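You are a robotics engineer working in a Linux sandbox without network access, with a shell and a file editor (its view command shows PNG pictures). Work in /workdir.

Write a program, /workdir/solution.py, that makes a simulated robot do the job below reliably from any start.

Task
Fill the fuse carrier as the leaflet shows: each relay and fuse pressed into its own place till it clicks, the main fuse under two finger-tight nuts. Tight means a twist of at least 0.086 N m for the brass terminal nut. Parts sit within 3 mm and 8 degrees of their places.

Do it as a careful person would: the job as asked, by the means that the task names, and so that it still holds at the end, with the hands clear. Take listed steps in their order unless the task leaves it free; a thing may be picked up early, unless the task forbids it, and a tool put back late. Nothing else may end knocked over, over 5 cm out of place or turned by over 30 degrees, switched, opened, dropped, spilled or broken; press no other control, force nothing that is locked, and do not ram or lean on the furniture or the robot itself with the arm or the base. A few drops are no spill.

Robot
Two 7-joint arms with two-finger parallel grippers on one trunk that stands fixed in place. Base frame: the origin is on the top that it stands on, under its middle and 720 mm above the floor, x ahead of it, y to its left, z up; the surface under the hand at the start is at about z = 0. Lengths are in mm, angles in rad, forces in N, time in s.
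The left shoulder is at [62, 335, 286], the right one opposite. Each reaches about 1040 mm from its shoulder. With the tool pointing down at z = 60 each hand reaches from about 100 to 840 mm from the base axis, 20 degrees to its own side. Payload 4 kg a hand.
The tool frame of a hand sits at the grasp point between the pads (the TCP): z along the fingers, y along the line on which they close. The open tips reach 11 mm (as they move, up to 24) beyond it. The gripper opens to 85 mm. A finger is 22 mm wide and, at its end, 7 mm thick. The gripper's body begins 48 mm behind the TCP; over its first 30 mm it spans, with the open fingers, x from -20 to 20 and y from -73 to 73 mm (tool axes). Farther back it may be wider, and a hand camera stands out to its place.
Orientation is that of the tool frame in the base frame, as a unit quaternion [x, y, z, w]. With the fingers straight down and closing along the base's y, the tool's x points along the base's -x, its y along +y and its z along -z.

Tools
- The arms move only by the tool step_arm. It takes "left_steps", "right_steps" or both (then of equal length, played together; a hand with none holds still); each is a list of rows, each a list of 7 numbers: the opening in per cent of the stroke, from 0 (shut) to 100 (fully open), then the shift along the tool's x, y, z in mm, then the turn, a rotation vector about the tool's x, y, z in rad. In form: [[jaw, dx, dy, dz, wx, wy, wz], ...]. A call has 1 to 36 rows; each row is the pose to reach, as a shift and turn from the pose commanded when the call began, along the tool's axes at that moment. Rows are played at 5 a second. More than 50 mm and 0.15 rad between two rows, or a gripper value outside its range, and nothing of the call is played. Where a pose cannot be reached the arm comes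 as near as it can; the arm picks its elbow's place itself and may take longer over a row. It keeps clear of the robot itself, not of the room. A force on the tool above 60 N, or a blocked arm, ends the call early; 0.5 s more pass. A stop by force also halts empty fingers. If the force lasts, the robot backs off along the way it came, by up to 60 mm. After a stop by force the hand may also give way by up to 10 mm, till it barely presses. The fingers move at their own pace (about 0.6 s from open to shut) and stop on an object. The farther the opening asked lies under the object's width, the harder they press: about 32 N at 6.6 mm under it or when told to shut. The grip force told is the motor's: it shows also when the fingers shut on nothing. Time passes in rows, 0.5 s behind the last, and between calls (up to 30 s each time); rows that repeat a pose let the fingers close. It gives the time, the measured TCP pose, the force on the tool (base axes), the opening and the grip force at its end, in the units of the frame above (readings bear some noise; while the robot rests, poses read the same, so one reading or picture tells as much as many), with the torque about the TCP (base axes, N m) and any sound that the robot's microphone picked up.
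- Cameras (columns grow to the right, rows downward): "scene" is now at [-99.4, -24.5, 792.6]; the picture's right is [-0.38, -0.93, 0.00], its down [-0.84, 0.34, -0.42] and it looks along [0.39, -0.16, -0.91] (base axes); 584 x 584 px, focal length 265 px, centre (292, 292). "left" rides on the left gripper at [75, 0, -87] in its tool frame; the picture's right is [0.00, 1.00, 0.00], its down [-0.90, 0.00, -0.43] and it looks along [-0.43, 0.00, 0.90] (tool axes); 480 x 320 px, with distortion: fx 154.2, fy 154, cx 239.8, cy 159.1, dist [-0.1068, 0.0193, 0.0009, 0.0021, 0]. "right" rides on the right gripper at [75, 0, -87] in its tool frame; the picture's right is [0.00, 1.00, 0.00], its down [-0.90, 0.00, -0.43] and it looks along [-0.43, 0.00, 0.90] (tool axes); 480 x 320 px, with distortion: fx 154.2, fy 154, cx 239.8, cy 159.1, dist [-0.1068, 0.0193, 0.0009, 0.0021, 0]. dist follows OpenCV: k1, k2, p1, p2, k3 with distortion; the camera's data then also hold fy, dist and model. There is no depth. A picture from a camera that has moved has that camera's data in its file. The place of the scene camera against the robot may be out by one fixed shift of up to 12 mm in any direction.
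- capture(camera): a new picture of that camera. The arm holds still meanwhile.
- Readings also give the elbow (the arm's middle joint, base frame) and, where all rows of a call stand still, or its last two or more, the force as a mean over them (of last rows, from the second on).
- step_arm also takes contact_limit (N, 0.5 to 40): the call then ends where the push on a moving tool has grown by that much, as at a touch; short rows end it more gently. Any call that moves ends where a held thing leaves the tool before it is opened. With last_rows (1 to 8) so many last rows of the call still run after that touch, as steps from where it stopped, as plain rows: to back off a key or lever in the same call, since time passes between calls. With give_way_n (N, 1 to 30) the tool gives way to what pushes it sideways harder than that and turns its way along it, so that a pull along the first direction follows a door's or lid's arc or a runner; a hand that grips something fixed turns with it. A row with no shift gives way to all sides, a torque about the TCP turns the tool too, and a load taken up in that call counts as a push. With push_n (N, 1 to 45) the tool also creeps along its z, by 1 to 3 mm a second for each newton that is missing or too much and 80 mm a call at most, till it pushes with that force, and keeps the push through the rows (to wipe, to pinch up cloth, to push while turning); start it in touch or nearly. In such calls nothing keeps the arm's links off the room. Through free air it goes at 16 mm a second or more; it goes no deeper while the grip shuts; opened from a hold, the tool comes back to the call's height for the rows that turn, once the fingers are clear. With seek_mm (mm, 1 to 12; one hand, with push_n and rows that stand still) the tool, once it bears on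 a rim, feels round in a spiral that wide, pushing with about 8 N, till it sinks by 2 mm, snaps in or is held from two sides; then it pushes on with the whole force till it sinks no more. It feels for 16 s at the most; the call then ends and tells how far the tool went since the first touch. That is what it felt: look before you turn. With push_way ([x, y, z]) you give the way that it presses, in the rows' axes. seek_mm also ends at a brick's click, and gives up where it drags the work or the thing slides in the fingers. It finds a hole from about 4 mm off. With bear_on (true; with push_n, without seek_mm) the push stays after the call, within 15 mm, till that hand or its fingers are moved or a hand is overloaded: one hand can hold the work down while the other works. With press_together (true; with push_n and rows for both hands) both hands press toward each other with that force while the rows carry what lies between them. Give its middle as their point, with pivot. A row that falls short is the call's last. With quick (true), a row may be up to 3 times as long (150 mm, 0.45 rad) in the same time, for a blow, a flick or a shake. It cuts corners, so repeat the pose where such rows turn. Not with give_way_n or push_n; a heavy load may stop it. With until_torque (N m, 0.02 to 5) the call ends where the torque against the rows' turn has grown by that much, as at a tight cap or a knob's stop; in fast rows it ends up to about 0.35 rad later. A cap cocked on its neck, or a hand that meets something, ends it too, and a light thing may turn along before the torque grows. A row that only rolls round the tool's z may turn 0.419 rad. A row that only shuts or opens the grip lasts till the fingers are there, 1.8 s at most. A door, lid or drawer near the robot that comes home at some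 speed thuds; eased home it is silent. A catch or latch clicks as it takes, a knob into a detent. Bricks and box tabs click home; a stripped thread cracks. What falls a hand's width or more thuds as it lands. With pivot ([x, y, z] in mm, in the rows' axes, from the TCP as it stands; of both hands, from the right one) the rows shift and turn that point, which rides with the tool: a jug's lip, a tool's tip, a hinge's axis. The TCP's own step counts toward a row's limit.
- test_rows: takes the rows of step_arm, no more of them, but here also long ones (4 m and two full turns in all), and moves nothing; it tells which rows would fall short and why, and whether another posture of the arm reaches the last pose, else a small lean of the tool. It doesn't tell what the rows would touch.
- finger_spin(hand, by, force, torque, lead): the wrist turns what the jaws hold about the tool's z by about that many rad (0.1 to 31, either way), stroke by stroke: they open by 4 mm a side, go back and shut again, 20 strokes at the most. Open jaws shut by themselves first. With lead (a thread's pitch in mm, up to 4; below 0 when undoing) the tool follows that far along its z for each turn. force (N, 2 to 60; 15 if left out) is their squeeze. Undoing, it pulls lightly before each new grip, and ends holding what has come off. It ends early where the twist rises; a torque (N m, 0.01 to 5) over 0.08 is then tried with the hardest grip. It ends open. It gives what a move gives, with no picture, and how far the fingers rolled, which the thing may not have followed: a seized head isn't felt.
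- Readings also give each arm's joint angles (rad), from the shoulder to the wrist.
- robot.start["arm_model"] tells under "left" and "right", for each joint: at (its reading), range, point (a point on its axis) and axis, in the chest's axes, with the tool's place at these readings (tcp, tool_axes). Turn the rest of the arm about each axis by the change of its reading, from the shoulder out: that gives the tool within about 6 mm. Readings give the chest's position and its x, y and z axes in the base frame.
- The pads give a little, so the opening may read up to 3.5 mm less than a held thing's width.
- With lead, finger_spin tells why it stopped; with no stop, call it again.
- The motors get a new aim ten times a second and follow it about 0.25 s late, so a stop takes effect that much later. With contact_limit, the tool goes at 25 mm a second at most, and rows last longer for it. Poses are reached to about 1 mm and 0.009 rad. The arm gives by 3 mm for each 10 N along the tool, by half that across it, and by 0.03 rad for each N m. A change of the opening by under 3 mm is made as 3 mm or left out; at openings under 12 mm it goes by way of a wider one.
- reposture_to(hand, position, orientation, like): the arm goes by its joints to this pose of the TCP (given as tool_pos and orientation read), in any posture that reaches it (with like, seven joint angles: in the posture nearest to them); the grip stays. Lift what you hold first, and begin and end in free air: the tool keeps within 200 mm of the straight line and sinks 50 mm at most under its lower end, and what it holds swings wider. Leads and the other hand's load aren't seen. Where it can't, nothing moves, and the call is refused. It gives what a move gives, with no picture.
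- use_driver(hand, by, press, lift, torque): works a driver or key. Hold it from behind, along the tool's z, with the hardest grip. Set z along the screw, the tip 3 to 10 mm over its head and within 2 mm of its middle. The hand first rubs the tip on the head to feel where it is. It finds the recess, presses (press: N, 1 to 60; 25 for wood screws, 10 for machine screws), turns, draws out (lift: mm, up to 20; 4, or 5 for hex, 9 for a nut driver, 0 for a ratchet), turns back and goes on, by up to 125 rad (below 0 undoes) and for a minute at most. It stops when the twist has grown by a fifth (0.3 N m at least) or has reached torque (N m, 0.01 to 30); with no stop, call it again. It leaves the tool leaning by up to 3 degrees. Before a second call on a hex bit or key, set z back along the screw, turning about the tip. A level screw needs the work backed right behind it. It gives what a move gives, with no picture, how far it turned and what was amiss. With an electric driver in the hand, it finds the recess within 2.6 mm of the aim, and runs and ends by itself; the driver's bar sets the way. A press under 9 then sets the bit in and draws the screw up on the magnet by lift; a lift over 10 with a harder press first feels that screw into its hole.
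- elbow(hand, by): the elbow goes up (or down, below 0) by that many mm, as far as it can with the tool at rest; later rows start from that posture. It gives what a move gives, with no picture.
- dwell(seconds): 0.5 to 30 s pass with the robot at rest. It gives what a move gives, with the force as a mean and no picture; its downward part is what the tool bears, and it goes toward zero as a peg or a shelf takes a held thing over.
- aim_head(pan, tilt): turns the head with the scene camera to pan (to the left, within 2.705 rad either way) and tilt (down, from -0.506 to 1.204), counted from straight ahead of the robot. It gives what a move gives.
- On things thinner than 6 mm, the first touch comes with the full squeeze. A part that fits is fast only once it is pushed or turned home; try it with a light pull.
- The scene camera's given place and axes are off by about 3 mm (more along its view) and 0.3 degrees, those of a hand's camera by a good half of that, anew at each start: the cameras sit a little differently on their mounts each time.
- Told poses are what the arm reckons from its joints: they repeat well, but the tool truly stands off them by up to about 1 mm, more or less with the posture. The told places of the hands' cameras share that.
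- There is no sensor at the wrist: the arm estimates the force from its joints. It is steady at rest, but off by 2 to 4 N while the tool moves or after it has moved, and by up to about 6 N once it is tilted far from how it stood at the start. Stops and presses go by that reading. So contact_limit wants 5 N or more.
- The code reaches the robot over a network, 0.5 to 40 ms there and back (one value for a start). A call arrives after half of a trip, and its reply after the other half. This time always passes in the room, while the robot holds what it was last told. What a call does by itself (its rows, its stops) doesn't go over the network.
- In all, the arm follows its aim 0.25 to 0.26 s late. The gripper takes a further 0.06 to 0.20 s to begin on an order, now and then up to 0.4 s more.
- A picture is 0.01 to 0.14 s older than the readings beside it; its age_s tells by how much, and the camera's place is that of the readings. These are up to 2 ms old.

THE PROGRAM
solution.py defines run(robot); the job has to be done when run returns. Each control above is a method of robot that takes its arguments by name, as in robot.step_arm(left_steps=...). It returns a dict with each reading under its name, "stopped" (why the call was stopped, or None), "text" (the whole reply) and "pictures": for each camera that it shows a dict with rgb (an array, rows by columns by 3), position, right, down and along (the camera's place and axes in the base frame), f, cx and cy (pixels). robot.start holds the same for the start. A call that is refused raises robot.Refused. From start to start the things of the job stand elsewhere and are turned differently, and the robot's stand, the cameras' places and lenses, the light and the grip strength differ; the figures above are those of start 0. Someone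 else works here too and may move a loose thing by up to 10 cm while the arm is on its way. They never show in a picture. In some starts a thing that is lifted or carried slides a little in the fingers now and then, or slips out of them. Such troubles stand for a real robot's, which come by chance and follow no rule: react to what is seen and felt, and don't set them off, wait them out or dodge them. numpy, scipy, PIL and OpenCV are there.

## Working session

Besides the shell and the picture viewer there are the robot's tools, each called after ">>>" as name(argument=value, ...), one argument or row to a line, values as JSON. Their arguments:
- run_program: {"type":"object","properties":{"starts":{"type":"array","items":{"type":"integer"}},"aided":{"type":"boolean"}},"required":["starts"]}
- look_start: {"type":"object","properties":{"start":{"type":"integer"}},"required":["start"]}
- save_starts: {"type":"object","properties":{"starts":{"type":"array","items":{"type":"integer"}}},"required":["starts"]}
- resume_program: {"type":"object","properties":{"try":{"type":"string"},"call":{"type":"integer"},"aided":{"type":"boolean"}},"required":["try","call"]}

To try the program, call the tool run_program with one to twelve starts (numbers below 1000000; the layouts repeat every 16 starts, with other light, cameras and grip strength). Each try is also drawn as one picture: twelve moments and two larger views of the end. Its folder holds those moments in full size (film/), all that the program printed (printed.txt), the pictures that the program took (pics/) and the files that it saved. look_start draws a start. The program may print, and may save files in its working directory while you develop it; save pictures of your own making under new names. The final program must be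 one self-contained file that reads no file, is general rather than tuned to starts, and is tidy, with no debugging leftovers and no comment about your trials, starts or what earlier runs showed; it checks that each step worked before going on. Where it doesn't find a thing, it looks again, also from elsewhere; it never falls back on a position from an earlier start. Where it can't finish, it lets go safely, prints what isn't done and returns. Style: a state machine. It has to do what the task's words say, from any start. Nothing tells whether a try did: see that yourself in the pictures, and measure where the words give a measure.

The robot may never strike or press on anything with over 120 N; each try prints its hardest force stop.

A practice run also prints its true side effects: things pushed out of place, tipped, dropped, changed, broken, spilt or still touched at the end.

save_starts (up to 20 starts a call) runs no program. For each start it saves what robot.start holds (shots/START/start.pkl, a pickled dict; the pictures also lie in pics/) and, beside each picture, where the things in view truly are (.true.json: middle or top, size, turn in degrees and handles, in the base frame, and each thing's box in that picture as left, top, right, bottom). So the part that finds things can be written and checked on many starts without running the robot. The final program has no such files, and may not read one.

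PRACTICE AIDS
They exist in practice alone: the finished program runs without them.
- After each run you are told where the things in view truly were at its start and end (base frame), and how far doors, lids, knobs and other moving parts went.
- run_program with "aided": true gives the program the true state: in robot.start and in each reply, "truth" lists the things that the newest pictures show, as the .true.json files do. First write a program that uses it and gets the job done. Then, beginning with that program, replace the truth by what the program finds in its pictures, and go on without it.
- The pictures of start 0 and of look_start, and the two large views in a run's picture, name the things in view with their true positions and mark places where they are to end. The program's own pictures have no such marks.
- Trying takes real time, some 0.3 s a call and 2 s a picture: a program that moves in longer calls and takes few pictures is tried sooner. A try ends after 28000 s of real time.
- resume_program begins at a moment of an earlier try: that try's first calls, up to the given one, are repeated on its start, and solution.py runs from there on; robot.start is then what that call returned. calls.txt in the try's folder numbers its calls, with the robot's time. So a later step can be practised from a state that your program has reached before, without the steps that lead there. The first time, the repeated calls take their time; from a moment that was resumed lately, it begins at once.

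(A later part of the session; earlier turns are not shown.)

```bash
cd /workdir; cat dev/ed.py dev/many.sh; wc -l dev/fake.py; cat dev/patch.py; cat src/30_view.py | head -140
```

```text
def sub(f,a,b):
    f='/workdir/src/'+[x for x in __import__('os').listdir('/workdir/src') if x.startswith(f)][0] if '/' not in f else f
    s=open(f).read(); assert s.count(a)==1,(f,s.count(a),a[:80]); open(f,'w').write(s.replace(a,b))
def between(f,a,b,new):
    """replaces from the start of a up to the start of b"""
    f='/workdir/src/'+[x for x in __import__('os').listdir('/workdir/src') if x.startswith(f)][0] if '/' not in f else f
    s=open(f).read(); assert s.count(a)==1,(f,s.count(a),a); i=s.index(a); j=s.index(b,i+1) if b else len(s); open(f,'w').write(s[:i]+new+s[j:])
#!/bin/bash
# usage: many.sh script starts...
sc=$1; shift; export OMP_NUM_THREADS=1
printf '%s\n' "$@" | xargs -P2 -I{} sh -c "timeout 500 python3 /workdir/dev/$sc.py {} > /workdir/tmp/f{}.txt 2>&1"
for s in "$@"; do echo "== $s"; grep -v '^layout' /workdir/tmp/f$s.txt | sed -E 's/(find ){3,}/find* /g; s/ (fuse )?for \([^)]*\)//' | cut -c1-200 | uniq | head -${N:-9}; done
138 dev/fake.py


# ================================================================ development logging
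import pickle, time, traceback
np.set_printoptions(precision=1, suppress=True, linewidth=220)
LOG = open('log.txt', 'w', buffering=1); DUMP = open('looks.pkl', 'wb'); JOINTS = open('joints.txt', 'w', buffering=1)
class G: job = None; truth = []; n = 0; state = ''; calls = 0
def clock(): return G.job.rig.readings.get('clock', 0) if G.job else 0
def log(*a): print('%6.1f' % clock(), *a, file=LOG)
def plain_thing(t): return (t.kind.name, t.colour, t.frame.copy(), t.merit, t.blur, t.examined)
def nearest_truth(p):
    if not G.truth: return None
    return min(G.truth, key=lambda t: np.linalg.norm(np.array(t['centre']) - p))
def versus(thing):
    t = nearest_truth(thing.middle); f = thing.frame
    s = '%s m%.2f at %s z%s' % (thing.name, thing.merit, thing.middle, f[:3, 2].round(2).tolist())
    if t:
        e = thing.middle - t['centre']; ok = t['name'].startswith(thing.name) or thing.kind is MAIN and 'main' in t['name'] or thing.kind is NUT and 'nut' in t['name']
        s += ' | %s err %s yaw %s tilt %s%s' % ('' if ok else t['name'], e, t['yaw'], t['tilt'], '' if ok and np.linalg.norm(e) < 5 else ' WRONG')
    return s
_call = Rig.call
def call(self, name, **kw):
    G.calls += 1; t0 = clock(); q0 = np.array(self.readings.get(kw.get('hand', 'left') + '_joint angles'))
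    try: _call(self, name, **kw)
    except Trouble as e: log('   refused', name, e); raise
    hand = kw.get('hand') or ('left' if 'left_steps' in kw else 'right'); r = self.readings
    extra = [x for x in r['text'].split('\n') if not x.startswith(('clock', 'left_', 'right_', 'chest', 'head', 'right joints', 'left joints'))]
    opts = {k: v for k, v in kw.items() if k in ('contact_limit', 'push_n', 'seek_mm', 'by', 'until_torque')}
    if name == 'reposture_to':
        q = np.array(r[hand + '_joint angles']); span = np.abs(q - q0).max()
        extra = ['span %.2f off %.2f dt %.1f' % (span, np.abs(q - kw['like']).max(), clock() - t0)] + extra
        print(G.calls, hand, q0.tolist(), q.tolist(), np.round(kw['like'], 3).tolist(), '%.2f' % (clock() - t0), sep=';', file=JOINTS)
    log('    #%d' % G.calls, name[:6], hand[0], len(kw.get(hand + '_steps', ())), opts or '', np.array(r[hand + '_tool_pos']), 'gap', r[hand + '_finger_gap'],
        'F', np.array(r[hand + '_wrist_force']), 'j7 %.2f' % r[hand + '_joint angles'][6], *extra)
Rig.call = call
def picture(self):
    G.calls += 1
    r = self.rig.robot.capture(camera=self.hand); G.truth = r.get('truth') or []; p = r['pictures'][self.hand]; room = self.rig.room
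    rec = dict(n=G.n, call=G.calls, hand=self.hand, state=G.state, step=G.job.step, truth=G.truth, picture={**p, 'rgb': cv2.imencode('.png', p['rgb'])[1]},
               readings={k: v for k, v in self.rig.readings.items() if k not in ('pictures', 'truth')},
               arms=[(a.mount_error, a.top_colour, a.load and plain_thing(a.load), a.grip) for a in self.rig.arms],
               room=(room.bench, room.carrier, room.leaflet, room.rack, [plain_thing(t) for t in room.loose], list(room.fitted)),
               thing=G.job.thing and plain_thing(G.job.thing))
    pickle.dump(rec, DUMP); DUMP.flush(); log('    #%d' % G.calls, 'look', G.n, self.hand); G.n += 1
    return p
Arm.picture = picture
_stock = take_stock
def take_stock(view, room):
    before = list(room.loose); _stock(view, room)
    for t in before:
        if t not in room.loose: log('  - gone', t.name, t.middle)
    for t in room.loose:
        if t not in before: log('  + new', versus(t))
_examine = examine
def examine(views, thing, room):
    t = _examine(views, thing, room); log('  examine', thing.name, thing.middle, '->', t and versus(t)); return t
_mg = Job.measure_grip
def measure_grip(self, views):
    arm = self.holder; g0 = arm.grip.copy(); _mg(self, views); d = arm.grip[:3, 3] - g0[:3, 3]
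    log('  grip moved', d, 'turned', np.degrees(turn_of(arm.grip[:3, :3] @ g0[:3, :3].T)), versus(self.thing), 'x%s' % self.thing.frame[:3, 0].round(2).tolist())
Job.measure_grip = measure_grip
_fit = fit_carrier
def fit_carrier(views, sightings, carrier, a, b):
    c, m = _fit(views, sightings, carrier, a, b); t = [t for t in G.truth if 'carrier' in t['name']]
    log('  carrier', [len(p) for p, _ in sightings], c[:3, 3], 'yaw %.2f' % np.degrees(turn_of(c[:3, :3])[2]), 'mount', m[:3, 3], np.degrees(turn_of(m[:3, :3])), t and (t[0]['centre'], t[0]['yaw']))
    return c, m
def wrap_state(name):
    f = getattr(Job, name)
    def g(self):
        G.state = name; h = self.holder
        log('STATE', name, self.title(self.step) if name in ('find', 'done', 'give_up') else '', 'step', self.step, h.hand if h else '', 'cpu %.0f' % time.process_time())
        if name == 'line_up' or name == 'carry': log('  grasp w %.1f' % self.grasp.width, 'tip', apply(inverse(h.grip), Z * tip_reach(self.grasp.width)), 'z', inverse(h.grip)[:3, 2].round(2).tolist(), 'y', inverse(h.grip)[:3, 1].round(2).tolist(), self.grasp.rough)
        if clock() > TIME_LIMIT and name not in ('report', 'finish'): return self.report
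        try: return f(self)
        except Trouble as e: log('TROUBLE', e); raise
    setattr(Job, name, g)
for _n in STATES.split(): wrap_state(_n)
def run(robot):
    G.job = Job(robot)
    if ONLY: G.job.to_do = list(ONLY); G.job.rounds = 5
    try: G.job.run()
    except Exception: log(traceback.format_exc()); print(traceback.format_exc()[-600:])
    log('END cpu %.0f' % time.process_time(), 'rss', __import__('resource').getrusage(0).ru_maxrss // 1000)
# ---------------------------------------------------------------- pictures

class View:
    """One picture with the place of its camera."""

    def __init__(self, picture, mount_error=np.eye(4)):
        axes = np.array([picture["right"], picture["down"], picture["along"]], float).T
        self.told = pose(picture["position"], Rotation.from_matrix(axes).as_matrix())
        self.camera = self.told @ mount_error
        self.rgb = picture["rgb"].astype(np.float32)
        self.focal = np.array([picture["f"], picture.get("fy", picture["f"])], float)
        self.centre = np.array([picture["cx"], picture["cy"]], float)
        self.distortion = np.array(picture.get("dist", np.zeros(5)), float)
        self.free = np.ones(self.rgb.shape[:2], np.uint8)     # not hidden by the robot
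        self.bare = self.free.copy()                          # nothing but the bench's top is expected
        self.rack = np.zeros_like(self.free)                  # the wooden rack is expected
        self.rack_top = self.rack.copy()                      # and surely its top
        self.tints = None

    @property
    def eye(self):
        return self.camera[:3, 3]

    def project(self, points, camera=None):
        camera = self.camera if camera is None else camera
        local = (np.asarray(points, float) - camera[:3, 3]) @ camera[:3, :3]
        depth = np.maximum(local[..., 2], 1e-3)
        x, y = np.clip(local[..., 0] / depth, -4, 4), np.clip(local[..., 1] / depth, -4, 4)
        k1, k2, p1, p2, k3 = self.distortion
        r2 = x * x + y * y
        gain = 1 + r2 * (k1 + r2 * (k2 + r2 * k3))
        return self.centre + self.focal * np.stack([x * gain + 2 * p1 * x * y + p2 * (r2 + 2 * x * x),
                                                    y * gain + p1 * (r2 + 2 * y * y) + 2 * p2 * x * y], axis=-1)

    def hit(self, pixels, height):
        """Where the rays of pixels meet a level plane."""
        lens = np.array([[self.focal[0], 0, self.centre[0]], [0, self.focal[1], self.centre[1]], [0, 0, 1]])
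        pixels = np.asarray(pixels, float)
        flat = cv2.undistortPointsIter(pixels.reshape(-1, 1, 2), lens, self.distortion, None, None, (3, 30, 1e-6))
        rays = np.c_[flat[:, 0], np.ones(len(flat))] @ self.camera[:3, :3].T
        points = self.eye + rays * ((height - self.eye[2]) / np.minimum(rays[:, 2:], -1e-3))
        return points.reshape(pixels.shape[:-1] + (3,))

    def scale(self, point):
        """Millimetres to a pixel at a point."""
        return np.linalg.norm(point - self.eye, axis=-1) / self.focal[0]

    def slant(self, point):
        """The angle from straight down at which a point is seen."""
        return np.arccos((self.eye[2] - point[..., 2]) / np.linalg.norm(self.eye - point, axis=-1))

    def sample(self, image, points, smooth=cv2.INTER_LINEAR):
        """An image's values at a two-dimensional array of points in space."""
        pixels = self.project(points).astype(np.float32)
        return cv2.remap(image, pixels[..., 0], pixels[..., 1], smooth)

    def shows(self, points, mask=None):
        """Which points lie in the picture and aren't hidden."""
        points = np.asarray(points, float)
        pixels = self.project(points).round().astype(int)
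        inside = ((pixels >= 0) & (pixels < self.free.shape[::-1])).all(axis=-1)
        inside &= (points - self.eye) @ self.camera[:3, 2] > 8
        pixels[~inside] = 0
        return inside & ((self.free if mask is None else mask)[pixels[..., 1], pixels[..., 0]] > 0)

    def cover(self, solids, margin):
        """The mask of the pixels that some solids take up."""
        mask = np.zeros_like(self.free)
        for solid in solids:
            corners = solid.corners(margin)
            low, high = np.split(corners, 2)
            cuts = np.linspace(0, 1, math.ceil(solid.half[2] / 25) + 2)[:, None, None]
            rings = low + cuts * (high - low)
            rings = rings[:, :, None] + np.arange(6)[:, None] / 6 * (np.roll(rings, 1, axis=1) - rings)[:, :, None]
            rings = rings.reshape(len(cuts), -1, 3)
            ahead = (rings - self.eye) @ self.camera[:3, 2] > 8
            pixels = np.clip(self.project(rings), -3000, 3000).round().astype(np.int32)
            for i in range(len(cuts) - 1):
                outline = pixels[i:i + 2][ahead[i:i + 2]]
                if len(outline) > 2:
                    cv2.fillConvexPoly(mask, cv2.convexHull(outline), 1)
        return mask

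    def expect(self, room, behind):
        """Notes where the bare top should show; behind are further solids that hide it, but no part."""
        height, width = self.free.shape
        pixels = np.stack(np.meshgrid(np.arange(2, width, 4), np.arange(2, height, 4)), axis=-1)
        on_top = room.on_bench(self.hit(pixels, 0), 8).astype(np.uint8)
        self.bare = cv2.resize(on_top, (width, height), interpolation=cv2.INTER_NEAREST)
        self.bare &= self.free & (1 - self.cover(room.furniture() + room.fitted_solids() + behind, 2.5))
        if room.rack is not None:
            self.rack = self.cover(placed([RACK], room.rack), 4)
            self.rack_top = self.cover([block(0, 0, *RACK.half[:2] - 6, 0, 0).placed(room.rack)], 0) & self.free
            self.rack_top &= 1 - self.cover(placed([HOUSING], room.carrier) + room.fitted_solids() + behind, 2.5)


def level_grid(frame, xs, ys):
    """Points of a frame's xy plane; rows go with x, columns with y."""
    x, y = np.meshgrid(xs, ys, indexing="ij")
    return apply(frame, np.stack([x, y, np.zeros_like(x)], axis=-1))


def soft_box(offsets, half, blur):
    return 0.5 * (np.tanh((offsets + half) / blur) - np.tanh((offsets - half) / blur))


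def ramp(values, low, high):
    return np.clip((values - low) / (high - low), 0, 1)


def greenness(rgb):
    return (rgb[..., 1] - np.maximum(rgb[..., 0], rgb[..., 2])) / (rgb[..., 1] + 8)


def climb(score, start, steps, rounds):
    """Pattern search for the greatest score; the steps are halved once in each round."""
    best, steps = np.array(start, float), np.array(steps, float)
    top = score(best)
    for _ in range(rounds):
        for _ in range(12):
            before = top
            for step in np.diag(steps):
                for trial in (best + step, best - step):
                    value = score(trial)
                    if value > top:
                        best, top = trial, value
                        break
            if top == before:
                break
        steps /= 2
    return best, top
```

```bash
cd /workdir; cat dev/fake.py; cat dev/e3.py | head -80
```

```text
# kinematic stand-in for the robot: checks planning and state logic (vision replaced by truth)
exec(open('/workdir/dev/ld.py').read())
import sys,copy
S=int(sys.argv[1]); VERB='-v' in sys.argv; rng=np.random.default_rng(S)
rig0,st0=rig_of(S%16); R0=rig0.room
def all_truth(s):
    out={}
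    for cam in ('scene','left','right'):
        for t in truth_of(s,cam): out[(t['name'],tuple(t['centre']))]=t
    return list(out.values())
R0.carrier=pose((*R0.carrier[:2,3],42))
if S>=16:
    c=np.array([rng.uniform(175,285),rng.uniform(-270,135),42]); sh=c-R0.carrier[:3,3]
    R0.carrier=pose(c); R0.leaflet=pose((c[0]+rng.uniform(190,250),c[1]+rng.uniform(-50,250),0)); R0.bench=np.array([[-50,min(c[1]-620,-520)],[c[0]+460,max(c[1]+620,520)]])
R0.rack=moved(R0.carrier,(-18,-273,-24))
TRUE=[]
if S<16:
    for t in all_truth(S):
        k,c=true_kind(t['name'])
        if k: TRUE.append(Thing(k,c,true_frame(t)))
need=[(k,c) for k,c,_,_ in LEAFLET]
for t in TRUE: need.remove(t.sort)
def penetrates(t,others,m):
    pts=np.vstack([s.corners() for s in t.solids()]+[t.middle[None]])
    return Bulk(others).distance(pts).min()<m
for k,c in need:
    while True:
        up=k.rests[0]; f=pose((*(R0.carrier[:2,3]+rng.uniform((-200,-450),(200,450))),-(k.corners@up).min()),turn(Z*rng.uniform(0,7))@turn_onto(up,Z))
        t=Thing(k,c,f)
        if f[0,3]>85 and np.hypot(*f[:2,3])<640 and not penetrates(t,R0.fixtures(),6) and not penetrates(t,[s for x in TRUE for s in x.solids()],28) and not(apply(inverse(R0.leaflet),f[:3,3])[0]>-25 and abs(apply(inverse(R0.leaflet),f[:3,3])[1])<250): break
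    TRUE.append(t)
find_bench=lambda v:R0.bench; find_carrier=lambda v,b:R0.carrier; find_leaflet=lambda v,r:R0.leaflet; find_rack=lambda v,c:R0.rack
openings_in=lambda v,c,r:(np.zeros((20,3))+500,None); fit_carrier=lambda *a:(R0.carrier,np.eye(4))
Tints=lambda *a:None
def noisy(t,n):
    x=Thing(t.kind,t.colour,twisted(moved(t.frame,rng.normal(0,n,3)*(1,1,0.3)),Z*rng.normal(0,0.04*n)),0.9); x.true=t; return x
def take_stock(view,room):
    for t in TRUE:
        if not getattr(t,'held',None) and not getattr(t,'home',0) and sees_well(view,t.middle) and view.shows(t.middle+Z*3,view.bare|view.rack) and not any(getattr(x,'true',None) is t for x in room.loose):
            x=noisy(t,1.2); x.blur=view.scale(t.middle); room.loose.append(x)
def examine(views,thing,room):
    t=min(TRUE,key=lambda t:np.linalg.norm(t.middle-thing.middle))
    return noisy(t,0.4) if any(v.shows(t.middle) for v in views) else print('HIDDEN',t.name,t.middle,[(v.eye,v.project(t.middle),v.shows(t.middle)) for v in views],[save('hid',grid([v.free*255*np.ones((3,1,1)) for v in views],1).transpose(1,2,0)) for _ in ()])
def held_frame(views,thing,tool,gap): return moved(thing.true.frame,rng.normal(0,0.4,3))
right_way_round=lambda v,t:t.frame
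class Fake:
    class Refused(Exception): pass
    def __init__(s):
        s.start=dict(st0); s.r=dict(st0); s.A={a.hand:a for a in rig0.arms}; s.cmd={h:a.tool for h,a in s.A.items()}; s.t=0; s.warned=set()
        for h,a in s.A.items(): s.setq(h,a.joints)
        s.start=dict(s.r)
    def setq(s,h,q):
        _,_,p,r=s.A[h].chain.forward(q); T=pose(p[0],r[0])
        s.r.update({h+'_joint angles':list(q),h+'_tool_pos':list(p[0]),h+'_orientation':list(Rotation.from_matrix(r[0]).as_quat())}); rig0.readings=s.r
        for t in TRUE:
            if getattr(t,'held',None) and t.held[0][0]==h: t.frame=T@t.held[0][1]
    def audit(s,h,what):
        a=s.A[h]; free=[x for t in TRUE if not getattr(t,'held',None) and np.linalg.norm(t.middle-a.tool[:3,3])>(45 if what!='repo' else 0) for x in t.solids()]
        B=Bulk(R0.bounds()+R0.fixtures()+free); O=Bulk(a.other.solids())
        for tag,v in (('hand-room',hand_clearance(a.tool,a.gap,B)+ (0.0 if what!='repo' else -2)),('hand-other',hand_clearance(a.tool,a.gap,O)),('links',a.clearance(a.joints,Bulk(B.solids+O.solids),LINKS)[0]+3)):
            if v<=0 and not(JOB.step in (1,2) and what!='repo' and 70<a.tool[2,3]<88 and hand_clearance(moved(a.tool,Z*8),a.gap,B)>0) and (tag,JOB.step,what) not in s.warned: s.warned.add((tag,JOB.step,what)); print('  !! %s %s %s %.1f step %s at'%(h,what,tag,v,JOB.step),a.tool[:3,3])
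    def out(s,stopped=None,text=''): s.r.update(stopped=stopped,text=text); return dict(s.r)
    def reposture_to(s,hand,position,orientation,like):
        q0=np.array(s.r[hand+'_joint angles']); n=int(np.abs(q0-like).max()/0.08)+2; s.t+=np.abs(q0-like).max()/0.4+1
        for q in np.linspace(q0,like,n): s.setq(hand,q); s.audit(hand,'repo')
        s.cmd[hand]=s.A[hand].tool; return s.out()
    def goto(s,h,T):
        a=s.A[h]; q=a.joints; Q=a.chain.postures(T,q[0]+np.linspace(-.2,.2,21))
        if len(Q):
            d=np.linalg.norm(Q-q,axis=1)
            if d.min()<0.9: s.setq(h,Q[d.argmin()]); return True
        print('  !! unreachable',h,T[:3,3],JOB.step); return False
    def grip(s,h,gap):
        a=s.A[h]; T=a.tool
        if gap<5 and s.r.get(h+'_stud'): return
        s.r[h+'_stud']=False
        for t in sorted(TRUE,key=lambda t:not getattr(t,'held',None)):
            t.held=getattr(t,'held',[]); mine=[x for x in t.held if x[0]==h]
            if mine:
                if gap>a.gap:
                    t.held=[(o,inverse(s.A[o].tool)@t.frame) for o,_ in t.held if o!=h]
                    if not t.held:
                        t.home=t.middle[2]>35
                        if not t.home:
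                            up=max(np.vstack([np.eye(3),-np.eye(3)]),key=lambda u:t.frame[2,:3]@u); Rr=turn_onto(t.frame[:3,:3]@up,Z)@t.frame[:3,:3]
                            t.frame=pose((*t.middle[:2],-(t.kind.corners@up).min()),Rr)
                    break
                return
            elif gap<5 and np.linalg.norm(t.middle-apply(T,Z*20))<35:
                if getattr(t,'home',0):
                    if t.kind is NUT: gap=14.5 if T[2,3]<79.5 else 13; t.frame[2,3]=max(55,T[2,3]-25); s.r[h+'_finger_gap']=gap; s.r[h+'_stud']=True; break
                    continue
                sh=np.linspace(0,1,12)[:,None,None,None]; L=apply(inverse(T),np.vstack([(c[:,None]+sh*(c-c[:,None])).reshape(-1,3) for c in [x.corners() for x in t.solids()]]))
                L=L[(np.abs(L[:,0])<11)&(L[:,2]<24)&(np.abs(L[:,1])<a.gap/2+1)]
                if not len(L): continue
                gap=np.ptp(L[:,1])
                g=inverse(T)@t.frame; ax=np.abs(g[1,:3]).argmax()
                if t.kind is not NUT and abs(g[1,ax])>0.97 and abs(gap-(t.kind.high-t.kind.low)[ax])<5: gap=(t.kind.high-t.kind.low)[ax]
                t.held=t.held+[(h,g)]; break
        s.r[h+'_finger_gap']=gap
    def step_arm(s,left_steps=None,right_steps=None,contact_limit=None,push_n=None,seek_mm=None,push_way=None,quick=None):
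        h='left' if left_steps else 'right'; rows=left_steps or right_steps; assert len(rows)<=36,len(rows); base=s.cmd[h]; s.t+=len(rows)*0.2+0.5
        held=next((t for t in TRUE if getattr(t,'held',None) and t.held[0][0]==h),None)
        if push_n:
            T=moved(base,Z*(42+held.kind.seat-held.middle[2])); s.goto(h,T); s.cmd[h]=T; s.t+=5
            err=apart(held.frame,R0.place(JOB.step))
            if err[0]>3: print('  !! seated off',err)
            return s.out('sank','heard: snap')
        for row in rows:
            T=base@pose(row[1:4],turn(row[4:])); s.grip(h,row[0]*0.85)
            if not s.goto(h,T): break
            s.cmd[h]=T; s.audit(h,'step')
            if contact_limit and held and held.middle[2]<42+held.kind.seat+(1 if held.kind is MAIN else 9.8 if held.kind is NUT else held.kind.entry-1) and held.middle[2]>35 and np.linalg.norm(held.middle[:2]-R0.place(JOB.step)[:2,3])<5: return s.out('touch')
            if contact_limit==5 and T[2,3]<81.5: return s.out('touch')
        return s.out()
    def finger_spin(s,hand,by,lead,torque):
        s.grip(hand,23); s.t+=6; T0=s.cmd[hand]
        for a in np.linspace(0,by,8): T=rolled_by(moved(T0,-Z*a/6.28*lead),a); s.goto(hand,T); s.cmd[hand]=T; s.audit(hand,'spin')
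        for t in TRUE:
            if t.kind is NUT and getattr(t,'home',0): t.frame[2,3]=55
        return s.out('twist' if lead<1 else None,'fingers rolled: %.2f'%(by if lead>1 else 0))
    def capture(s,camera):
        if camera=='scene': return st0
        C=s.A[camera].tool@CAMERA_MOUNT; p=dict(st0['pictures'][camera]); s.t+=2
        p.update(position=C[:3,3],right=C[:3,0],down=C[:3,1],along=C[:3,2]); return {'pictures':{camera:p}}
    def aim_head(s,pan,tilt): return s.out()
F=Fake(); JOB=Job(F); seq=[]; last=[0,time.process_time()]
def wrapstate(n):
    f=getattr(Job,n)
    def g(self):
        if n=='next_step':
            if VERB or any(x in seq for x in('park','recover','give_up')): print(' ',self.step,self.title(self.step),' '.join(seq),'sim %.0f cpu %.1f'%(F.t-last[0],time.process_time()-last[1]))
            seq.clear(); last[:]=F.t,time.process_time()
        else: seq.append(n+('(%s)'%self.holder.hand[0] if n=='carry' else ''))
        return f(self)
    setattr(Job,n,g)
for n in 'survey calibrate next_step find inspect pick carry hand_over park line_up tighten recover give_up finish'.split(): wrapstate(n)
print('layout',S,R0.carrier[:2,3]); JOB.run(); print('  sim %.0f cpu %.0f'%(F.t,time.process_time()),__import__('resource').getrusage(0).ru_maxrss//1000)

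import os
def peek(arm, name, near):
    arm.picture(); c = [t for t in G.truth if name in t['name']]
    t = min(c, key=lambda t: np.linalg.norm(np.array(t['centre']) - near)) if c else None
    return t and (t['centre'], t['yaw'], t['tilt'])
def wiggle(arm, force, way, calls):
    for k in range(calls):
        a = arm.aim; pivot = apply(a, Z * 30); steps = []
        for i in range(32):
            s = math.sin(i * math.pi / 4 + math.pi / 4) if i < 31 else 0
            T = moved(pose(pivot) @ pose(rotation=turn(np.array(way[3:]) * s)) @ moved(a, -pivot), np.array(way[:3]) * s)
            steps.append((0, T))
        arm.play(steps, push_n=force, push_way=(a[2, :3]).tolist())
        log('EXP', k, arm.tool[:3, 3], arm.gap, arm.reading('wrist_force'), peek(arm, 'yellow blade', (278, -188, 23)))
        if arm.tool[2, 3] > 70: break
def run(robot):
    job = G.job = Job(robot); job.survey(); job.calibrate(); room = job.room
    n = int(re.findall(r'start(\d+)', os.getcwd())[-1]) // 16 if 'start' in os.getcwd() else int(abs(job.arms[0].mount_error[0, 3]) * 1e4) % 7
    log('EXP variant', n, os.getcwd())
    job.step = 14; job.planner = Planner(job.rig, 14)
    job.thing = Thing(BLADE, 'yellow', pose((278, -188, 23)), 1); room.loose = [t for t in room.loose if np.linalg.norm(t.middle - job.thing.middle) > 30] + [job.thing]
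    job.inspect(); move = job.planner.pick(job.thing); arm = move.arm; job.go(move); arm.close_on(move.tool, move.opening, move.grasp)
    try:
        arm.move(moved(arm.aim, Z * 20), pace=5, contact_limit=12)
        log('EXP lift', arm.tool[:3, 3], arm.reading('wrist_force'))
        n %= 7
        if n == 0: wiggle(arm, 30, (0, 0, 0, 0, 0, 0), 6)
        if n == 1: wiggle(arm, 22, (0, 0, 0, 0, 0.12, 0), 6)
        if n == 2: wiggle(arm, 22, (0, 0, 0, 0.12, 0, 0), 6)
        if n == 3: wiggle(arm, 22, (0, 0, 0, 0, 0, 0.12), 6)
        if n == 4: wiggle(arm, 22, (4, 0, 0, 0, 0, 0), 6)
        if n == 5: wiggle(arm, 22, (0, 4, 0, 0, 0, 0), 6)
        if n == 6:
            for k in range(3):
                arm.move(hold=25, push_n=30, push_way=(arm.aim[0, :3]).tolist())
                log('EXP', k, arm.tool[:3, 3], arm.gap, arm.reading('wrist_force'), peek(arm, 'yellow blade', (278, -188, 23)))
            wiggle(arm, 22, (0, 0, 0, 0, 0, 0), 2)
    except Trouble as e: log('EXP', e)
    arm.move(opening=45, hold=2); arm.retreat = [moved(arm.aim, Z * 70)]; arm.withdraw()
    log('EXP end', peek(arm, 'yellow blade', (278, -188, 23)))
    for name, p, top, force, lean in (('pink cart', (424, 61), 12, 6, 0), ('nut', (272, 345), 11, 6, 0), ('green blade', (430, -25), 9, 6, 0.5), ('grey relay', (432, 137), 28, 6, 0), ('nut', (369, 306), 11, 6, 0.6), ('green cart', (161, 155), 12, 10, 0.3)):
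        try:
            arm = job.arms[0]; R = turn(Z * (n % 2) * 1.57) @ DOWN @ spins(lean, 1 - n // 2 % 2)
            tool = pose((0, 0, 0), R); tips = apply(tool, hand_skin(0)[0]); low = tips[tips[:, 2] < tips[:, 2].min() + 0.1].mean(axis=0)
            tool = moved(tool, np.array([*p, top]) - low)
            st = arm.station([moved(tool, Z * 70), tool]); arm.travel(st); arm.move(opening=85, hold=2); before = peek(arm, name, (*p, 5))
            arm.move(opening=0); arm.move(moved(tool, -2 * Z), pace=6, contact_limit=5)
            a = arm.aim; way = np.array((0, -30 if name == 'grey relay' else 30, 0))
            arm.play([(0, moved(a, way * s)) for s in np.minimum(np.arange(14) / 12, 1)], push_n=force, push_way=(-a[2, :3]).tolist())
            went = arm.tool[:3, 3] - a[:3, 3]; arm.move(moved(arm.aim, Z * 70), opening=0); arm.move(opening=85, hold=2)
            log('EXP drag', name, lean, 'went', went, before, peek(arm, name, (*p, 5)))
        except Exception as e: log('EXP', name, repr(e))
```

```bash
cd /workdir; cat dev/w6.py; grep -n "left the tool" runs/018_start28/log.txt | head; n=$(grep -n "left the tool" runs/018_start28/log.txt | head -1 | cut -d: -f1); sed -n "$((n-12)),$((n+32))p" runs/018_start28/log.txt | cut -c1-170
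```

```text
import glob,sys,numpy as np
np.set_printoptions(precision=2,suppress=True,linewidth=200)
rows=[]
for f in glob.glob('/workdir/runs/%s*/joints.txt'%sys.argv[1]):
    for l in open(f):
        n,h,a,b,c,dt=l.split(';'); a,b,c=(np.array(eval(x)) for x in (a,b,c)); rows.append((np.abs(b-a).max(),np.abs(b-c).max(),float(dt),f.split('/')[-2],n,h,a,b,c))
R=np.array([r[:3] for r in rows]); print(len(R),'off pct',np.percentile(R[:,1],[50,75,90,95,99,100]))
k=np.polyfit(R[:,0],R[:,2],1); res=R[:,2]-np.polyval(k,R[:,0]); print('dt fit',k,'res',np.percentile(res,[0,5,50,95,99,100]))
for i in np.argsort(-R[:,1])[:int(sys.argv[2])]: r=rows[i]; print(r[3:6],'dt',r[2],'from',r[6],'like',r[8],'got',r[7]-r[8])
for i in np.argsort(-res)[:int(sys.argv[2])]: r=rows[i]; print(r[3:6],'dt',r[2],'res %.1f'%res[i],'span',r[7]-r[6])
206: 316.5     #150 step_a l 2  [ 182.3 -321.8   77.3] gap 0.0 F [-1.9  0.9  0.4] j7 -0.88 stopped in row 2 (left hand): the held thing left the tool; the commanded pose is now the measured one
207: 316.5 TROUBLE the stroke was stopped: stopped in row 2 (left hand): the held thing left the tool; the commanded pose is now the measured one
220: 330.1     #160 step_a l 2  [ 182.7 -321.5   77. ] gap 0.0 F [-0.9  1.3  1. ] j7 -0.88 stopped in row 2 (left hand): the held thing left the tool; the commanded pose is now the measured one
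221: 330.1 TROUBLE the stroke was stopped: stopped in row 2 (left hand): the held thing left the tool; the commanded pose is now the measured one
234: 343.2     #170 step_a l 2  [ 181.6 -323.3   77.1] gap 0.0 F [-1.8  1.4  0.5] j7 -0.87 stopped in row 2 (left hand): the held thing left the tool; the commanded pose is now the measured one
235: 343.2 TROUBLE the stroke was stopped: stopped in row 2 (left hand): the held thing left the tool; the commanded pose is now the measured one
248: 356.4     #180 step_a l 2  [ 181.9 -323.    77.1] gap 0.0 F [-1.3  2.3  1.5] j7 -0.87 stopped in row 2 (left hand): the held thing left the tool; the commanded pose is now the measured one
249: 356.4 TROUBLE the stroke was stopped: stopped in row 2 (left hand): the held thing left the tool; the commanded pose is now the measured one
262: 370.1     #190 step_a l 2  [ 182.2 -322.    77.6] gap 0.0 F [-1.   1.2  0.7] j7 -0.88 stopped in row 2 (left hand): the held thing left the tool; the commanded pose is now the measured one
263: 370.1 TROUBLE the stroke was stopped: stopped in row 2 (left hand): the held thing left the tool; the commanded pose is now the measured one
 290.6     #138 step_a l 2  [ 191.8 -327.5   81.6] gap 13.2 F [-0.8 -0.2 -1.1] j7 -0.88
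 293.7     #139 step_a l 9  [ 191.4 -330.5   80.9] gap 13.2 F [-1.9 -1.2 -1.3] j7 -1.24
 294.6     #140 step_a l 2  [ 191.9 -327.5   80.6] gap 13.2 F [-0.2 -1.8  0.6] j7 -0.88
 297.3     #141 step_a l 9  [ 191.5 -330.7   80.6] gap 12.9 F [-0.2  1.1  0.2] j7 -1.24
 298.2     #142 step_a l 2  [ 192.3 -327.9   80.7] gap 12.9 F [-0.4 -1.1 -1.3] j7 -0.88
 302.3     #143 step_a l 9  [ 190.7 -330.6   80.1] gap 13.2 F [ 0.8 -2.9 -0.6] j7 -1.24
 304.0     #144 step_a l 2  [ 191.6 -327.7   80. ] gap 13.2 F [ 1.  -3.8 -3.7] j7 -0.89
 306.7     #145 step_a l 9  [ 190.9 -330.9   82.2] gap 13.2 F [ 0.7 -3.1 -1.6] j7 -1.24
 308.4     #146 step_a l 2  [ 191.8 -327.4   82.4] gap 13.2 F [-0.5  0.7  2.2] j7 -0.89
 311.1     #147 step_a l 9  [ 191.  -331.    79.8] gap 14.1 F [ 0.4 -1.3 -0.4] j7 -1.24
 312.0     #148 step_a l 2  [ 191.2 -327.3   79.7] gap 14.7 F [-1.1  0.2  1.1] j7 -0.89
 314.7     #149 step_a l 9  [ 189.  -330.8   80.5] gap 14.1 F [-3.7 -1.6  0.7] j7 -1.24
 316.5     #150 step_a l 2  [ 182.3 -321.8   77.3] gap 0.0 F [-1.9  0.9  0.4] j7 -0.88 stopped in row 2 (left hand): the held thing left the tool; the commanded pose is n
 316.5 TROUBLE the stroke was stopped: stopped in row 2 (left hand): the held thing left the tool; the commanded pose is now the measured one
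 316.5 STATE recover  step 1  cpu 25
 317.8     #151 step_a l 2  [ 182.4 -321.8   78.4] gap 8.1 F [-1.  -0.2 -1.1] j7 -0.88
 319.4     #152 step_a l 5  [ 189.4 -331.1  101.3] gap 8.1 F [-0.1  0.2 -3. ] j7 -1.35
 320.7     #153 step_a l 4  [ 190.5 -331.3  164.5] gap 8.1 F [ 0.4 -1.5 -1.1] j7 -1.35
 320.7 STATE tighten  step 1  cpu 25
 321.5     #154 repost l 0  [ 190.5 -330.8  163.9] gap 8.1 F [ 0.2 -1.4 -1.2] j7 -1.35
 322.9     #155 step_a l 3  [ 190.5 -330.8  163.9] gap 22.8 F [ 0.3 -1.5 -1.2] j7 -1.35
 322.9     #156 look 16 left
 322.9   carrier [29] [ 222.1 -222.9   41.6] yaw -0.04 mount [0. 0. 0.] [0. 0. 0.] []
 324.1     #157 step_a l 3  [ 190.4 -330.4  100.6] gap 22.8 F [ 0.1 -0.3  0.3] j7 -1.35
 325.8     #158 step_a l 6 {'contact_limit': 10} [ 190.8 -327.7   79.8] gap 22.8 F [-1.4  0.7  1.6] j7 -0.88
 328.5     #159 step_a l 9  [ 189.4 -330.7   79.8] gap 14.1 F [-1.6 -2.1  0.2] j7 -1.24
 330.1     #160 step_a l 2  [ 182.7 -321.5   77. ] gap 0.0 F [-0.9  1.3  1. ] j7 -0.88 stopped in row 2 (left hand): the held thing left the tool; the commanded pose is n
 330.1 TROUBLE the stroke was stopped: stopped in row 2 (left hand): the held thing left the tool; the commanded pose is now the measured one
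 330.1 STATE recover  step 1  cpu 26
 331.2     #161 step_a l 2  [ 182.2 -322.    77.7] gap 8.1 F [-1.   1.1  0.1] j7 -0.88
 332.8     #162 step_a l 5  [ 189.4 -331.1  101.5] gap 8.1 F [-0.7  0.1 -1.5] j7 -1.34
 334.1     #163 step_a l 4  [ 190.2 -331.4  164.4] gap 8.1 F [ 0.1  0.9 -0.6] j7 -1.35
 334.1 STATE tighten  step 1  cpu 26
 334.9     #164 repost l 0  [ 190.  -331.2  163.9] gap 8.1 F [ 0.2  1.  -0.7] j7 -1.35
 336.2     #165 step_a l 3  [ 190.  -331.2  163.9] gap 22.8 F [ 0.2  1.  -0.7] j7 -1.35
 336.2     #166 look 17 left
 336.2   carrier [29] [ 222.1 -223.2   41.7] yaw -0.08 mount [0. 0. 0.] [0. 0. 0.] []
 337.4     #167 step_a l 3  [ 189.7 -331.4  100.5] gap 22.8 F [ 1.  -0.7  0.3] j7 -1.34
 339.1     #168 step_a l 6 {'contact_limit': 10} [ 191.  -328.2   80.1] gap 22.8 F [-0.4 -0.4  0.2] j7 -0.88
 341.7     #169 step_a l 9  [ 189.1 -330.9   80.1] gap 14.1 F [-1.6  0.5  3. ] j7 -1.24
 343.2     #170 step_a l 2  [ 181.6 -323.3   77.1] gap 0.0 F [-1.8  1.4  0.5] j7 -0.87 stopped in row 2 (left hand): the held thing left the tool; the commanded pose is n
 343.2 TROUBLE the stroke was stopped: stopped in row 2 (left hand): the held thing left the tool; the commanded pose is now the measured one
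 343.2 STATE recover  step 1  cpu 26
 344.4     #171 step_a l 2  [ 181.7 -323.3   77. ] gap 8.1 F [-1.   0.3 -0.4] j7 -0.87
 345.9     #172 step_a l 5  [ 190.6 -331.1  101.5] gap 8.1 F [-1.3  0.9 -0.9] j7 -1.34
```

```bash
cd /workdir; grep -h -B1 "another posture" runs/018_start*/log.txt | grep -v '^--' | grep -v TROUBLE | cut -c1-200 | head -30; grep -c "another posture" runs/018_start*/log.txt
```

```text
 732.6     #390 step_a r 7  [  68.9 -474.4  272.5] gap 85.3 F [0.2 1.  0.7] j7 -1.91 hardest press of base, trunk or arm so far: 69 N stops so far: 1
1136.1     #607 step_a r 7  [  64.8 -456.4  272.7] gap 85.3 F [-0.1 -1.2  1. ] j7 2.58 hardest press of base, trunk or arm so far: 69 N stops so far: 1
3045.2     #1647 repost r 0  [  48.7 -380.1  517. ] gap 85.3 F [ 2.3 -4.4 -2.6] j7 -1.32 hardest press of base, trunk or arm so far: 69 N stops so far: 1
1642.8     #884 repost r 0  [  80.7 -227.9  598.1] gap 44.1 F [-1.4  1.4 -2. ] j7 0.50
 932.8     #514 step_a l 4  [ 505.7 -313.4  322.3] gap 27.9 F [-2.1  1.2 -2.4] j7 -0.30
 604.8     #326 step_a r 6  [289.9 -43.  401.5] gap 28.7 F [-0.3 -1.6 -0.7] j7 0.09
1039.6     #569 step_a r 6  [399.8 -68.5 364.1] gap 13.9 F [ 1.8 -1.5 -0.4] j7 1.39
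runs/018_start19/log.txt:0
runs/018_start25/log.txt:3
runs/018_start26/log.txt:0
runs/018_start27/log.txt:1
runs/018_start28/log.txt:1
runs/018_start29/log.txt:0
runs/018_start30/log.txt:0
runs/018_start31/log.txt:0
runs/018_start33/log.txt:0
runs/018_start36/log.txt:2
runs/018_start38/log.txt:0
runs/018_start40/log.txt:0
```

```bash
cd /workdir; ls runs/018_start25/; for s in 25 27 28 36; do grep -B7 "another posture" runs/018_start$s/log.txt | cut -c1-220; echo; done | grep -v "look\|grasp\|new\|gone" | head -70
```

```text
calls.txt
film
film.png
log.txt
looks.pkl
pics
printed.txt
solution.py
 722.9 STATE find black relay for (40, 76) step 3  cpu 38
 726.2     #386 repost r 0  [ 373.8 -171.1  333.9] gap 85.3 F [ 1.1 -1.3  2.1] j7 -2.17 hardest press of base, trunk or arm so far: 69 N stops so far: 1
 726.2    refused reposture_to reposture_to was refused: it found no way there; nothing moved
 728.1     #388 repost r 0  [ 257.6 -397.   331.1] gap 85.3 F [0.7 0.3 1.8] j7 -2.36 hardest press of base, trunk or arm so far: 69 N stops so far: 1
 728.1    refused reposture_to reposture_to was refused: it found no way there; nothing moved
 732.6     #390 step_a r 7  [  68.9 -474.4  272.5] gap 85.3 F [0.2 1.  0.7] j7 -1.91 hardest press of base, trunk or arm so far: 69 N stops so far: 1
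 732.6 TROUBLE the right arm didn't get there: another posture
--
1128.8     #602 step_a r 3  [  84.6 -613.   147.9] gap 85.3 F [ 1.2 -1.8  1.9] j7 0.50 hardest press of base, trunk or arm so far: 69 N stops so far: 1
1128.8 STATE find black relay for (40, -14) step 5  cpu 62
1128.8    refused reposture_to reposture_to was refused: it found no way there; nothing moved
1132.1     #605 repost r 0  [ 110.5 -520.7  175.1] gap 85.3 F [-0.2 -1.   1.1] j7 0.93 hardest press of base, trunk or arm so far: 69 N stops so far: 1
1132.1    refused reposture_to reposture_to was refused: it found no way there; nothing moved
1136.1     #607 step_a r 7  [  64.8 -456.4  272.7] gap 85.3 F [-0.1 -1.2  1. ] j7 2.58 hardest press of base, trunk or arm so far: 69 N stops so far: 1
1136.1 TROUBLE the right arm didn't get there: another posture
--
3029.5     #1642 repost l 0  [450.4  34.4 111.5] gap 85.3 F [ 0.  2. -1.] j7 -0.64 hardest press of base, trunk or arm so far: 69 N stops so far: 1
3031.4     #1643 step_a l 3  [450.4  34.4 111.5] gap 85.3 F [ 0.  2. -1.] j7 -0.65 hardest press of base, trunk or arm so far: 69 N stops so far: 1
3031.4 STATE find black relay for (40, -14) step 5  cpu 183
3035.9     #1645 repost l 0  [415.8 418.7 355.1] gap 85.3 F [-0.1  0.9 -1. ] j7 -0.62 hardest press of base, trunk or arm so far: 69 N stops so far: 1
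3036.8     #1646 repost l 0  [418.  434.3 340.9] gap 85.3 F [-0.1  0.9 -1.7] j7 -0.62 hardest press of base, trunk or arm so far: 69 N stops so far: 1
3045.2     #1647 repost r 0  [  48.7 -380.1  517. ] gap 85.3 F [ 2.3 -4.4 -2.6] j7 -1.32 hardest press of base, trunk or arm so far: 69 N stops so far: 1
3045.2 TROUBLE the right arm didn't get there: another posture

1628.4     #878 repost l 0  [ 60.8 106.4 142.6] gap 28.9 F [ 1.1 -2.  -0.8] j7 -2.40
1630.3     #879 repost l 0  [-41.2 170.9 156.6] gap 28.9 F [ 0.8 -2.4 -1.1] j7 -2.41
1632.2     #880 repost l 0  [-22.  177.  100.9] gap 28.9 F [-0.3 -0.6 -1.3] j7 -2.29
1634.1     #881 repost l 0  [ 63.2 199.3  87.9] gap 28.9 F [-0.5  1.5 -0.3] j7 -2.21
1635.9     #882 repost l 0  [176.3 209.3 135.5] gap 28.9 F [-1.5  0.2 -1.6] j7 -2.17
1636.8     #883 step_a r 2  [-230.9 -319.7  369.1] gap 44.1 F [-1.1  2.2 -3.2] j7 -1.26
1642.8     #884 repost r 0  [  80.7 -227.9  598.1] gap 44.1 F [-1.4  1.4 -2. ] j7 0.50
1642.8 TROUBLE the right arm didn't get there: another posture

 926.3     #508 repost r 0  [ 103.3 -642.2  301.2] gap 38.7 F [ 0.8 -0.2  0.8] j7 -0.56
 927.1     #509 repost r 0  [  87.7 -652.6  294.6] gap 38.7 F [ 0.4 -0.7  0.8] j7 -0.57
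 928.8     #510 repost l 0  [389.2 -12.3 189.3] gap 27.9 F [-0.9  1.7 -1.2] j7 0.24
 928.8    refused reposture_to reposture_to was refused: it found no way there; nothing moved
 931.1     #512 repost l 0  [ 497.4 -204.   285.7] gap 27.9 F [-0.3  2.1 -2.7] j7 0.57
 931.1    refused reposture_to reposture_to was refused: it found no way there; nothing moved
 932.8     #514 step_a l 4  [ 505.7 -313.4  322.3] gap 27.9 F [-2.1  1.2 -2.4] j7 -0.30
 932.8 TROUBLE the left arm didn't get there: another posture

 597.5 STATE hand_over  step 3 right cpu 32
 600.4     #322 repost l 0  [477.5 264.2 470.2] gap 85.2 F [ 1.5 -1.5  1.5] j7 1.51
 600.4    refused reposture_to reposture_to was refused: it found no way there; nothing moved
 603.0     #324 repost r 0  [165.4  55.2 341.8] gap 28.7 F [-1.  -1.5 -1.6] j7 -0.27
 603.0    refused reposture_to reposture_to was refused: it found no way there; nothing moved
 604.8     #326 step_a r 6  [289.9 -43.  401.5] gap 28.7 F [-0.3 -1.6 -0.7] j7 0.09
 604.8 TROUBLE the right arm didn't get there: another posture
--
1034.5 STATE hand_over  step 8 right cpu 62
1034.5    refused reposture_to reposture_to was refused: it found no way there; nothing moved
1037.8     #566 repost r 0  [358.7 -13.4 340.2] gap 13.9 F [ 0.8 -1.5 -0.2] j7 1.34
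1037.8    refused reposture_to reposture_to was refused: it found no way there; nothing moved
1037.8    refused reposture_to reposture_to was refused: it found no way there; nothing moved
1039.6     #569 step_a r 6  [399.8 -68.5 364.1] gap 13.9 F [ 1.8 -1.5 -0.4] j7 1.39
1039.6 TROUBLE the right arm didn't get there: another posture
```

```bash
cd /workdir; cat dev/v19.py dev/mkset.py; cat dev/rec.py
```

```text
# which changes the gated fit accepts (first measures only)
exec(open('/workdir/dev/rec.py').read())
pairs,held=pickle.load(open('/workdir/tmp/set.pkl','rb')); last=None; todo=[]
for recs in held:
    r=recs[0]; key=(r['run'],r['step'],r['state'])
    if not (last and last[0]==key and r['state']=='line_up' and r['n']==last[1]+1): todo.append(recs)
    last=(key,r['n'])
def one(recs):
    rig=rig_at(recs[0],recs[0]['mounts']); arm=next(a for a in rig.arms if a.load); th=arm.load
    f=held_frame([view_of(r,r['mounts'])[1] for r in recs],th,arm.tool,arm.gap); d,a=apart(f,th.frame)
    ts=[t for q in recs for t in q['truth'] if true_kind(t['name'])==th.sort and np.linalg.norm(t['centre']-th.middle)<25]
    if (d>0.1 or a>0.01) and a<1: return '%s:%d %s %s d%s %.0f %s'%(recs[0]['run'][9:],recs[0]['n'],recs[0]['state'][:4],th.kind.name[:4],((f[:3,3]-th.middle)@arm.tool[:3,:3])[::2],np.degrees(a),((ts[0]['centre']-th.middle)@arm.tool[:3,:3])[::2] if ts else '')
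from multiprocessing import Pool
out=[x for x in Pool(2).map(one,todo) if x]; print(len(out),'of',len(todo)); print('; '.join(x for x in out if not (x[:2]=='20' and 'rela' in x)))
# collects inspect pairs and held looks of some runs, with fresh calibration
exec(open('/workdir/dev/rec.py').read())
import sys
pairs,held=[],[]
for run in sorted(sum((glob.glob('/workdir/runs/%s_start*'%r) for r in sys.argv[1:]),[])):
    name=run.split('/')[-1]; f=open(run+'/looks.pkl','rb'); L=[]
    while True:
        try: L.append(pickle.load(f))
        except EOFError: break
    if not L or not L[-1]['truth'] and not L[-2]['truth']: continue
    mounts,_=recalibrated(L); i=6
    for r in L: r['mounts']=mounts; r['run']=name
    while i<len(L):
        r=L[i]; two=i+1<len(L) and L[i+1]['state']==r['state']
        if r['state']=='inspect' and two: pairs.append((r,L[i+1])); i+=1
        elif r['state']=='hand_over' and two: held.append((r,L[i+1])); i+=1
        elif any(a[2] for a in r['arms']): held.append((r,))
        i+=1
pickle.dump((pairs,held),open('/workdir/tmp/set.pkl','wb')); print(len(pairs),len(held))
# rebuilds recorded looks
exec(open('/workdir/dev/ld.py').read())
KINDS={k.name:k for k in (MAIN,NUT,RELAY,CARTRIDGE,BLADE)}
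def looks(run):
    f=open(glob.glob('/workdir/runs/%s*/looks.pkl'%run)[0],'rb'); out=[]
    while True:
        try: out.append(pickle.load(f))
        except EOFError: return out
def thing_of(p):
    if not p: return None
    t=Thing(KINDS[p[0]],p[1],p[2].copy(),p[3]); t.blur,t.examined=p[4:6]; return t
def pic_of(rec): return {**rec['picture'],'rgb':cv2.imdecode(rec['picture']['rgb'],-1)}
def rig_at(rec,mounts=None):
    rig=Rig(FR(rec['readings'])); room=rig.room
    room.bench,room.carrier,room.leaflet,room.rack,loose,fitted=rec['room']
    room.loose=[thing_of(p) for p in loose]; room.fitted={s:Thing(*LEAFLET[s][:2],room.place(s)) for s in fitted}
    for i,(a,(m,tc,load,grip)) in enumerate(zip(rig.arms,rec['arms'])): a.mount_error,a.top_colour,a.load,a.grip=m if mounts is None else mounts[i],tc,thing_of(load),grip
    return rig
def view_of(rec,mounts=None):
    rig=rig_at(rec,mounts); return rig,rig.view(pic_of(rec),rig.arms[HANDS.index(rec['hand'])])
def near_truth(rec,p): return min(rec['truth'],key=lambda t:np.linalg.norm(np.array(t['centre'])-p)) if rec['truth'] else None
def recalibrated(L):
    mounts=[]; fits=[]
    for k in (0,3):
        views=[view_of(r,[np.eye(4)]*2)[1] for r in L[k:k+3]]; c=L[k]['room'][1]
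        s=[openings_in(v,c,30) for v in views]
        c,m=fit_carrier(views,s,c,(20,20,0.7,0.002,0.002,0.1),(2,2,3,0.005,0.005,0.005)); mounts.append(m); fits.append((c,views,s))
    return mounts,fits
```

```bash
cd /workdir; for f in runs/01[5-8]_start*/log.txt; do n=$(grep -n -m1 "hardest press" $f | cut -d: -f1); [ -n "$n" ] && { echo $f; sed -n "$((n-3)),$((n+1))p" $f | cut -c1-230; }; done; grep -h "stopped" runs/018*/log.txt | grep -v "touch\|left the tool\|contact" | cut -c1-200 | head
```

```text
runs/018_start25/log.txt
 641.4     #345 look 39 right
 641.4   grip moved [-1.7 -0.   2.4] turned [ -0.  -13.2   0. ] black relay m0.85 at [ 434.9 -251.7  135. ] z[0.23, -0.97, 0.03] |  err [-2.1 10.3 -0. ] yaw -6.0 tilt 91 WRONG x[0.97, 0.23, 0.09]
 642.8     #346 step_a r 2  [ 476.8 -331.6  139.4] gap 42.9 F [-1.6 -3.2  0. ] j7 2.42
 647.1     #347 step_a r 13 {'contact_limit': 8} [ 438.6 -265.9  134.9] gap 42.9 F [-1.2 -2.1  0.4] j7 2.62 the right upper arm leant on something, up to 70 N hardest press of base, trunk or arm so far: 69 N stops so far: 1 stoppe
 647.1 TROUBLE the fingers touch something 7 mm short of the part
2648.0     #1508 repost r 0  [ 592.7 -300.5  131.6] gap 85.3 F [-3.9 -0.8  3.9] j7 -1.03 stops so far: 1 stopped (right hand): the arm was blocked (hand on something outside); the commanded pose is no
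2648.0 TROUBLE the right arm didn't get there: stopped (right hand): the arm was blocked (hand on something outside); the commanded pose is now the measured one
2736.5     #1551 repost r 0  [ 656.7 -371.3  140.2] gap 85.7 F [-0.8  0.4  2.7] j7 1.43 stops so far: 2, the hardest at 62 N stopped (right hand): the force on the tool passed its limit at 62 N (the r
2736.5 TROUBLE the right arm didn't get there: stopped (right hand): the force on the tool passed its limit at 62 N (the readings are from after the stop); the commanded pose is now the measured one
1384.3     #732 step_a l 4  [ 275.9 -178.2   61.7] gap 28.8 F [ 0.3 -0.3 -1.8] j7 0.28 stops so far: 1 stopped in row 4 (left hand): the arm was blocked; the commanded pose is now the measured one
1564.0     #833 step_a l 4  [ 272.2 -185.4   65.8] gap 0.0 F [-1.1  1.3 11.2] j7 2.73 stops so far: 2, the hardest at 60 N stopped in row 4 (left hand): the force on the tool passed its limit at 60 N 
1725.3     #919 step_a l 4  [ 273.4 -183.3   66.9] gap 0.0 F [-0.4  1.4  1. ] j7 2.74 stops so far: 3, the hardest at 60 N stopped in row 4 (left hand): the force on the tool passed its limit at 60 N 
1846.7     #978 step_a l 4  [ 274.9 -185.8   67.7] gap 0.0 F [-0.5 -0.9  8.8] j7 2.76 stops so far: 4, the hardest at 60 N stopped in row 4 (left hand): the force on the tool passed its limit at 60 N 
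2168.3     #1149 step_a l 4  [ 274.4 -183.2   53.2] gap 28.8 F [-1.9 -1.7 -1.2] j7 0.64 stops so far: 5, the hardest at 60 N stopped in row 3 (left hand): the force on the tool passed its limit at 60 
2169.6     #1150 repost l 0  [ 275.8 -171.8   67.5] gap 3.8 F [-1.4  0.   3.3] j7 0.68 stops so far: 6, the hardest at 60 N stopped (left hand): the force on the tool passed its limit at 60 N (the rea
```

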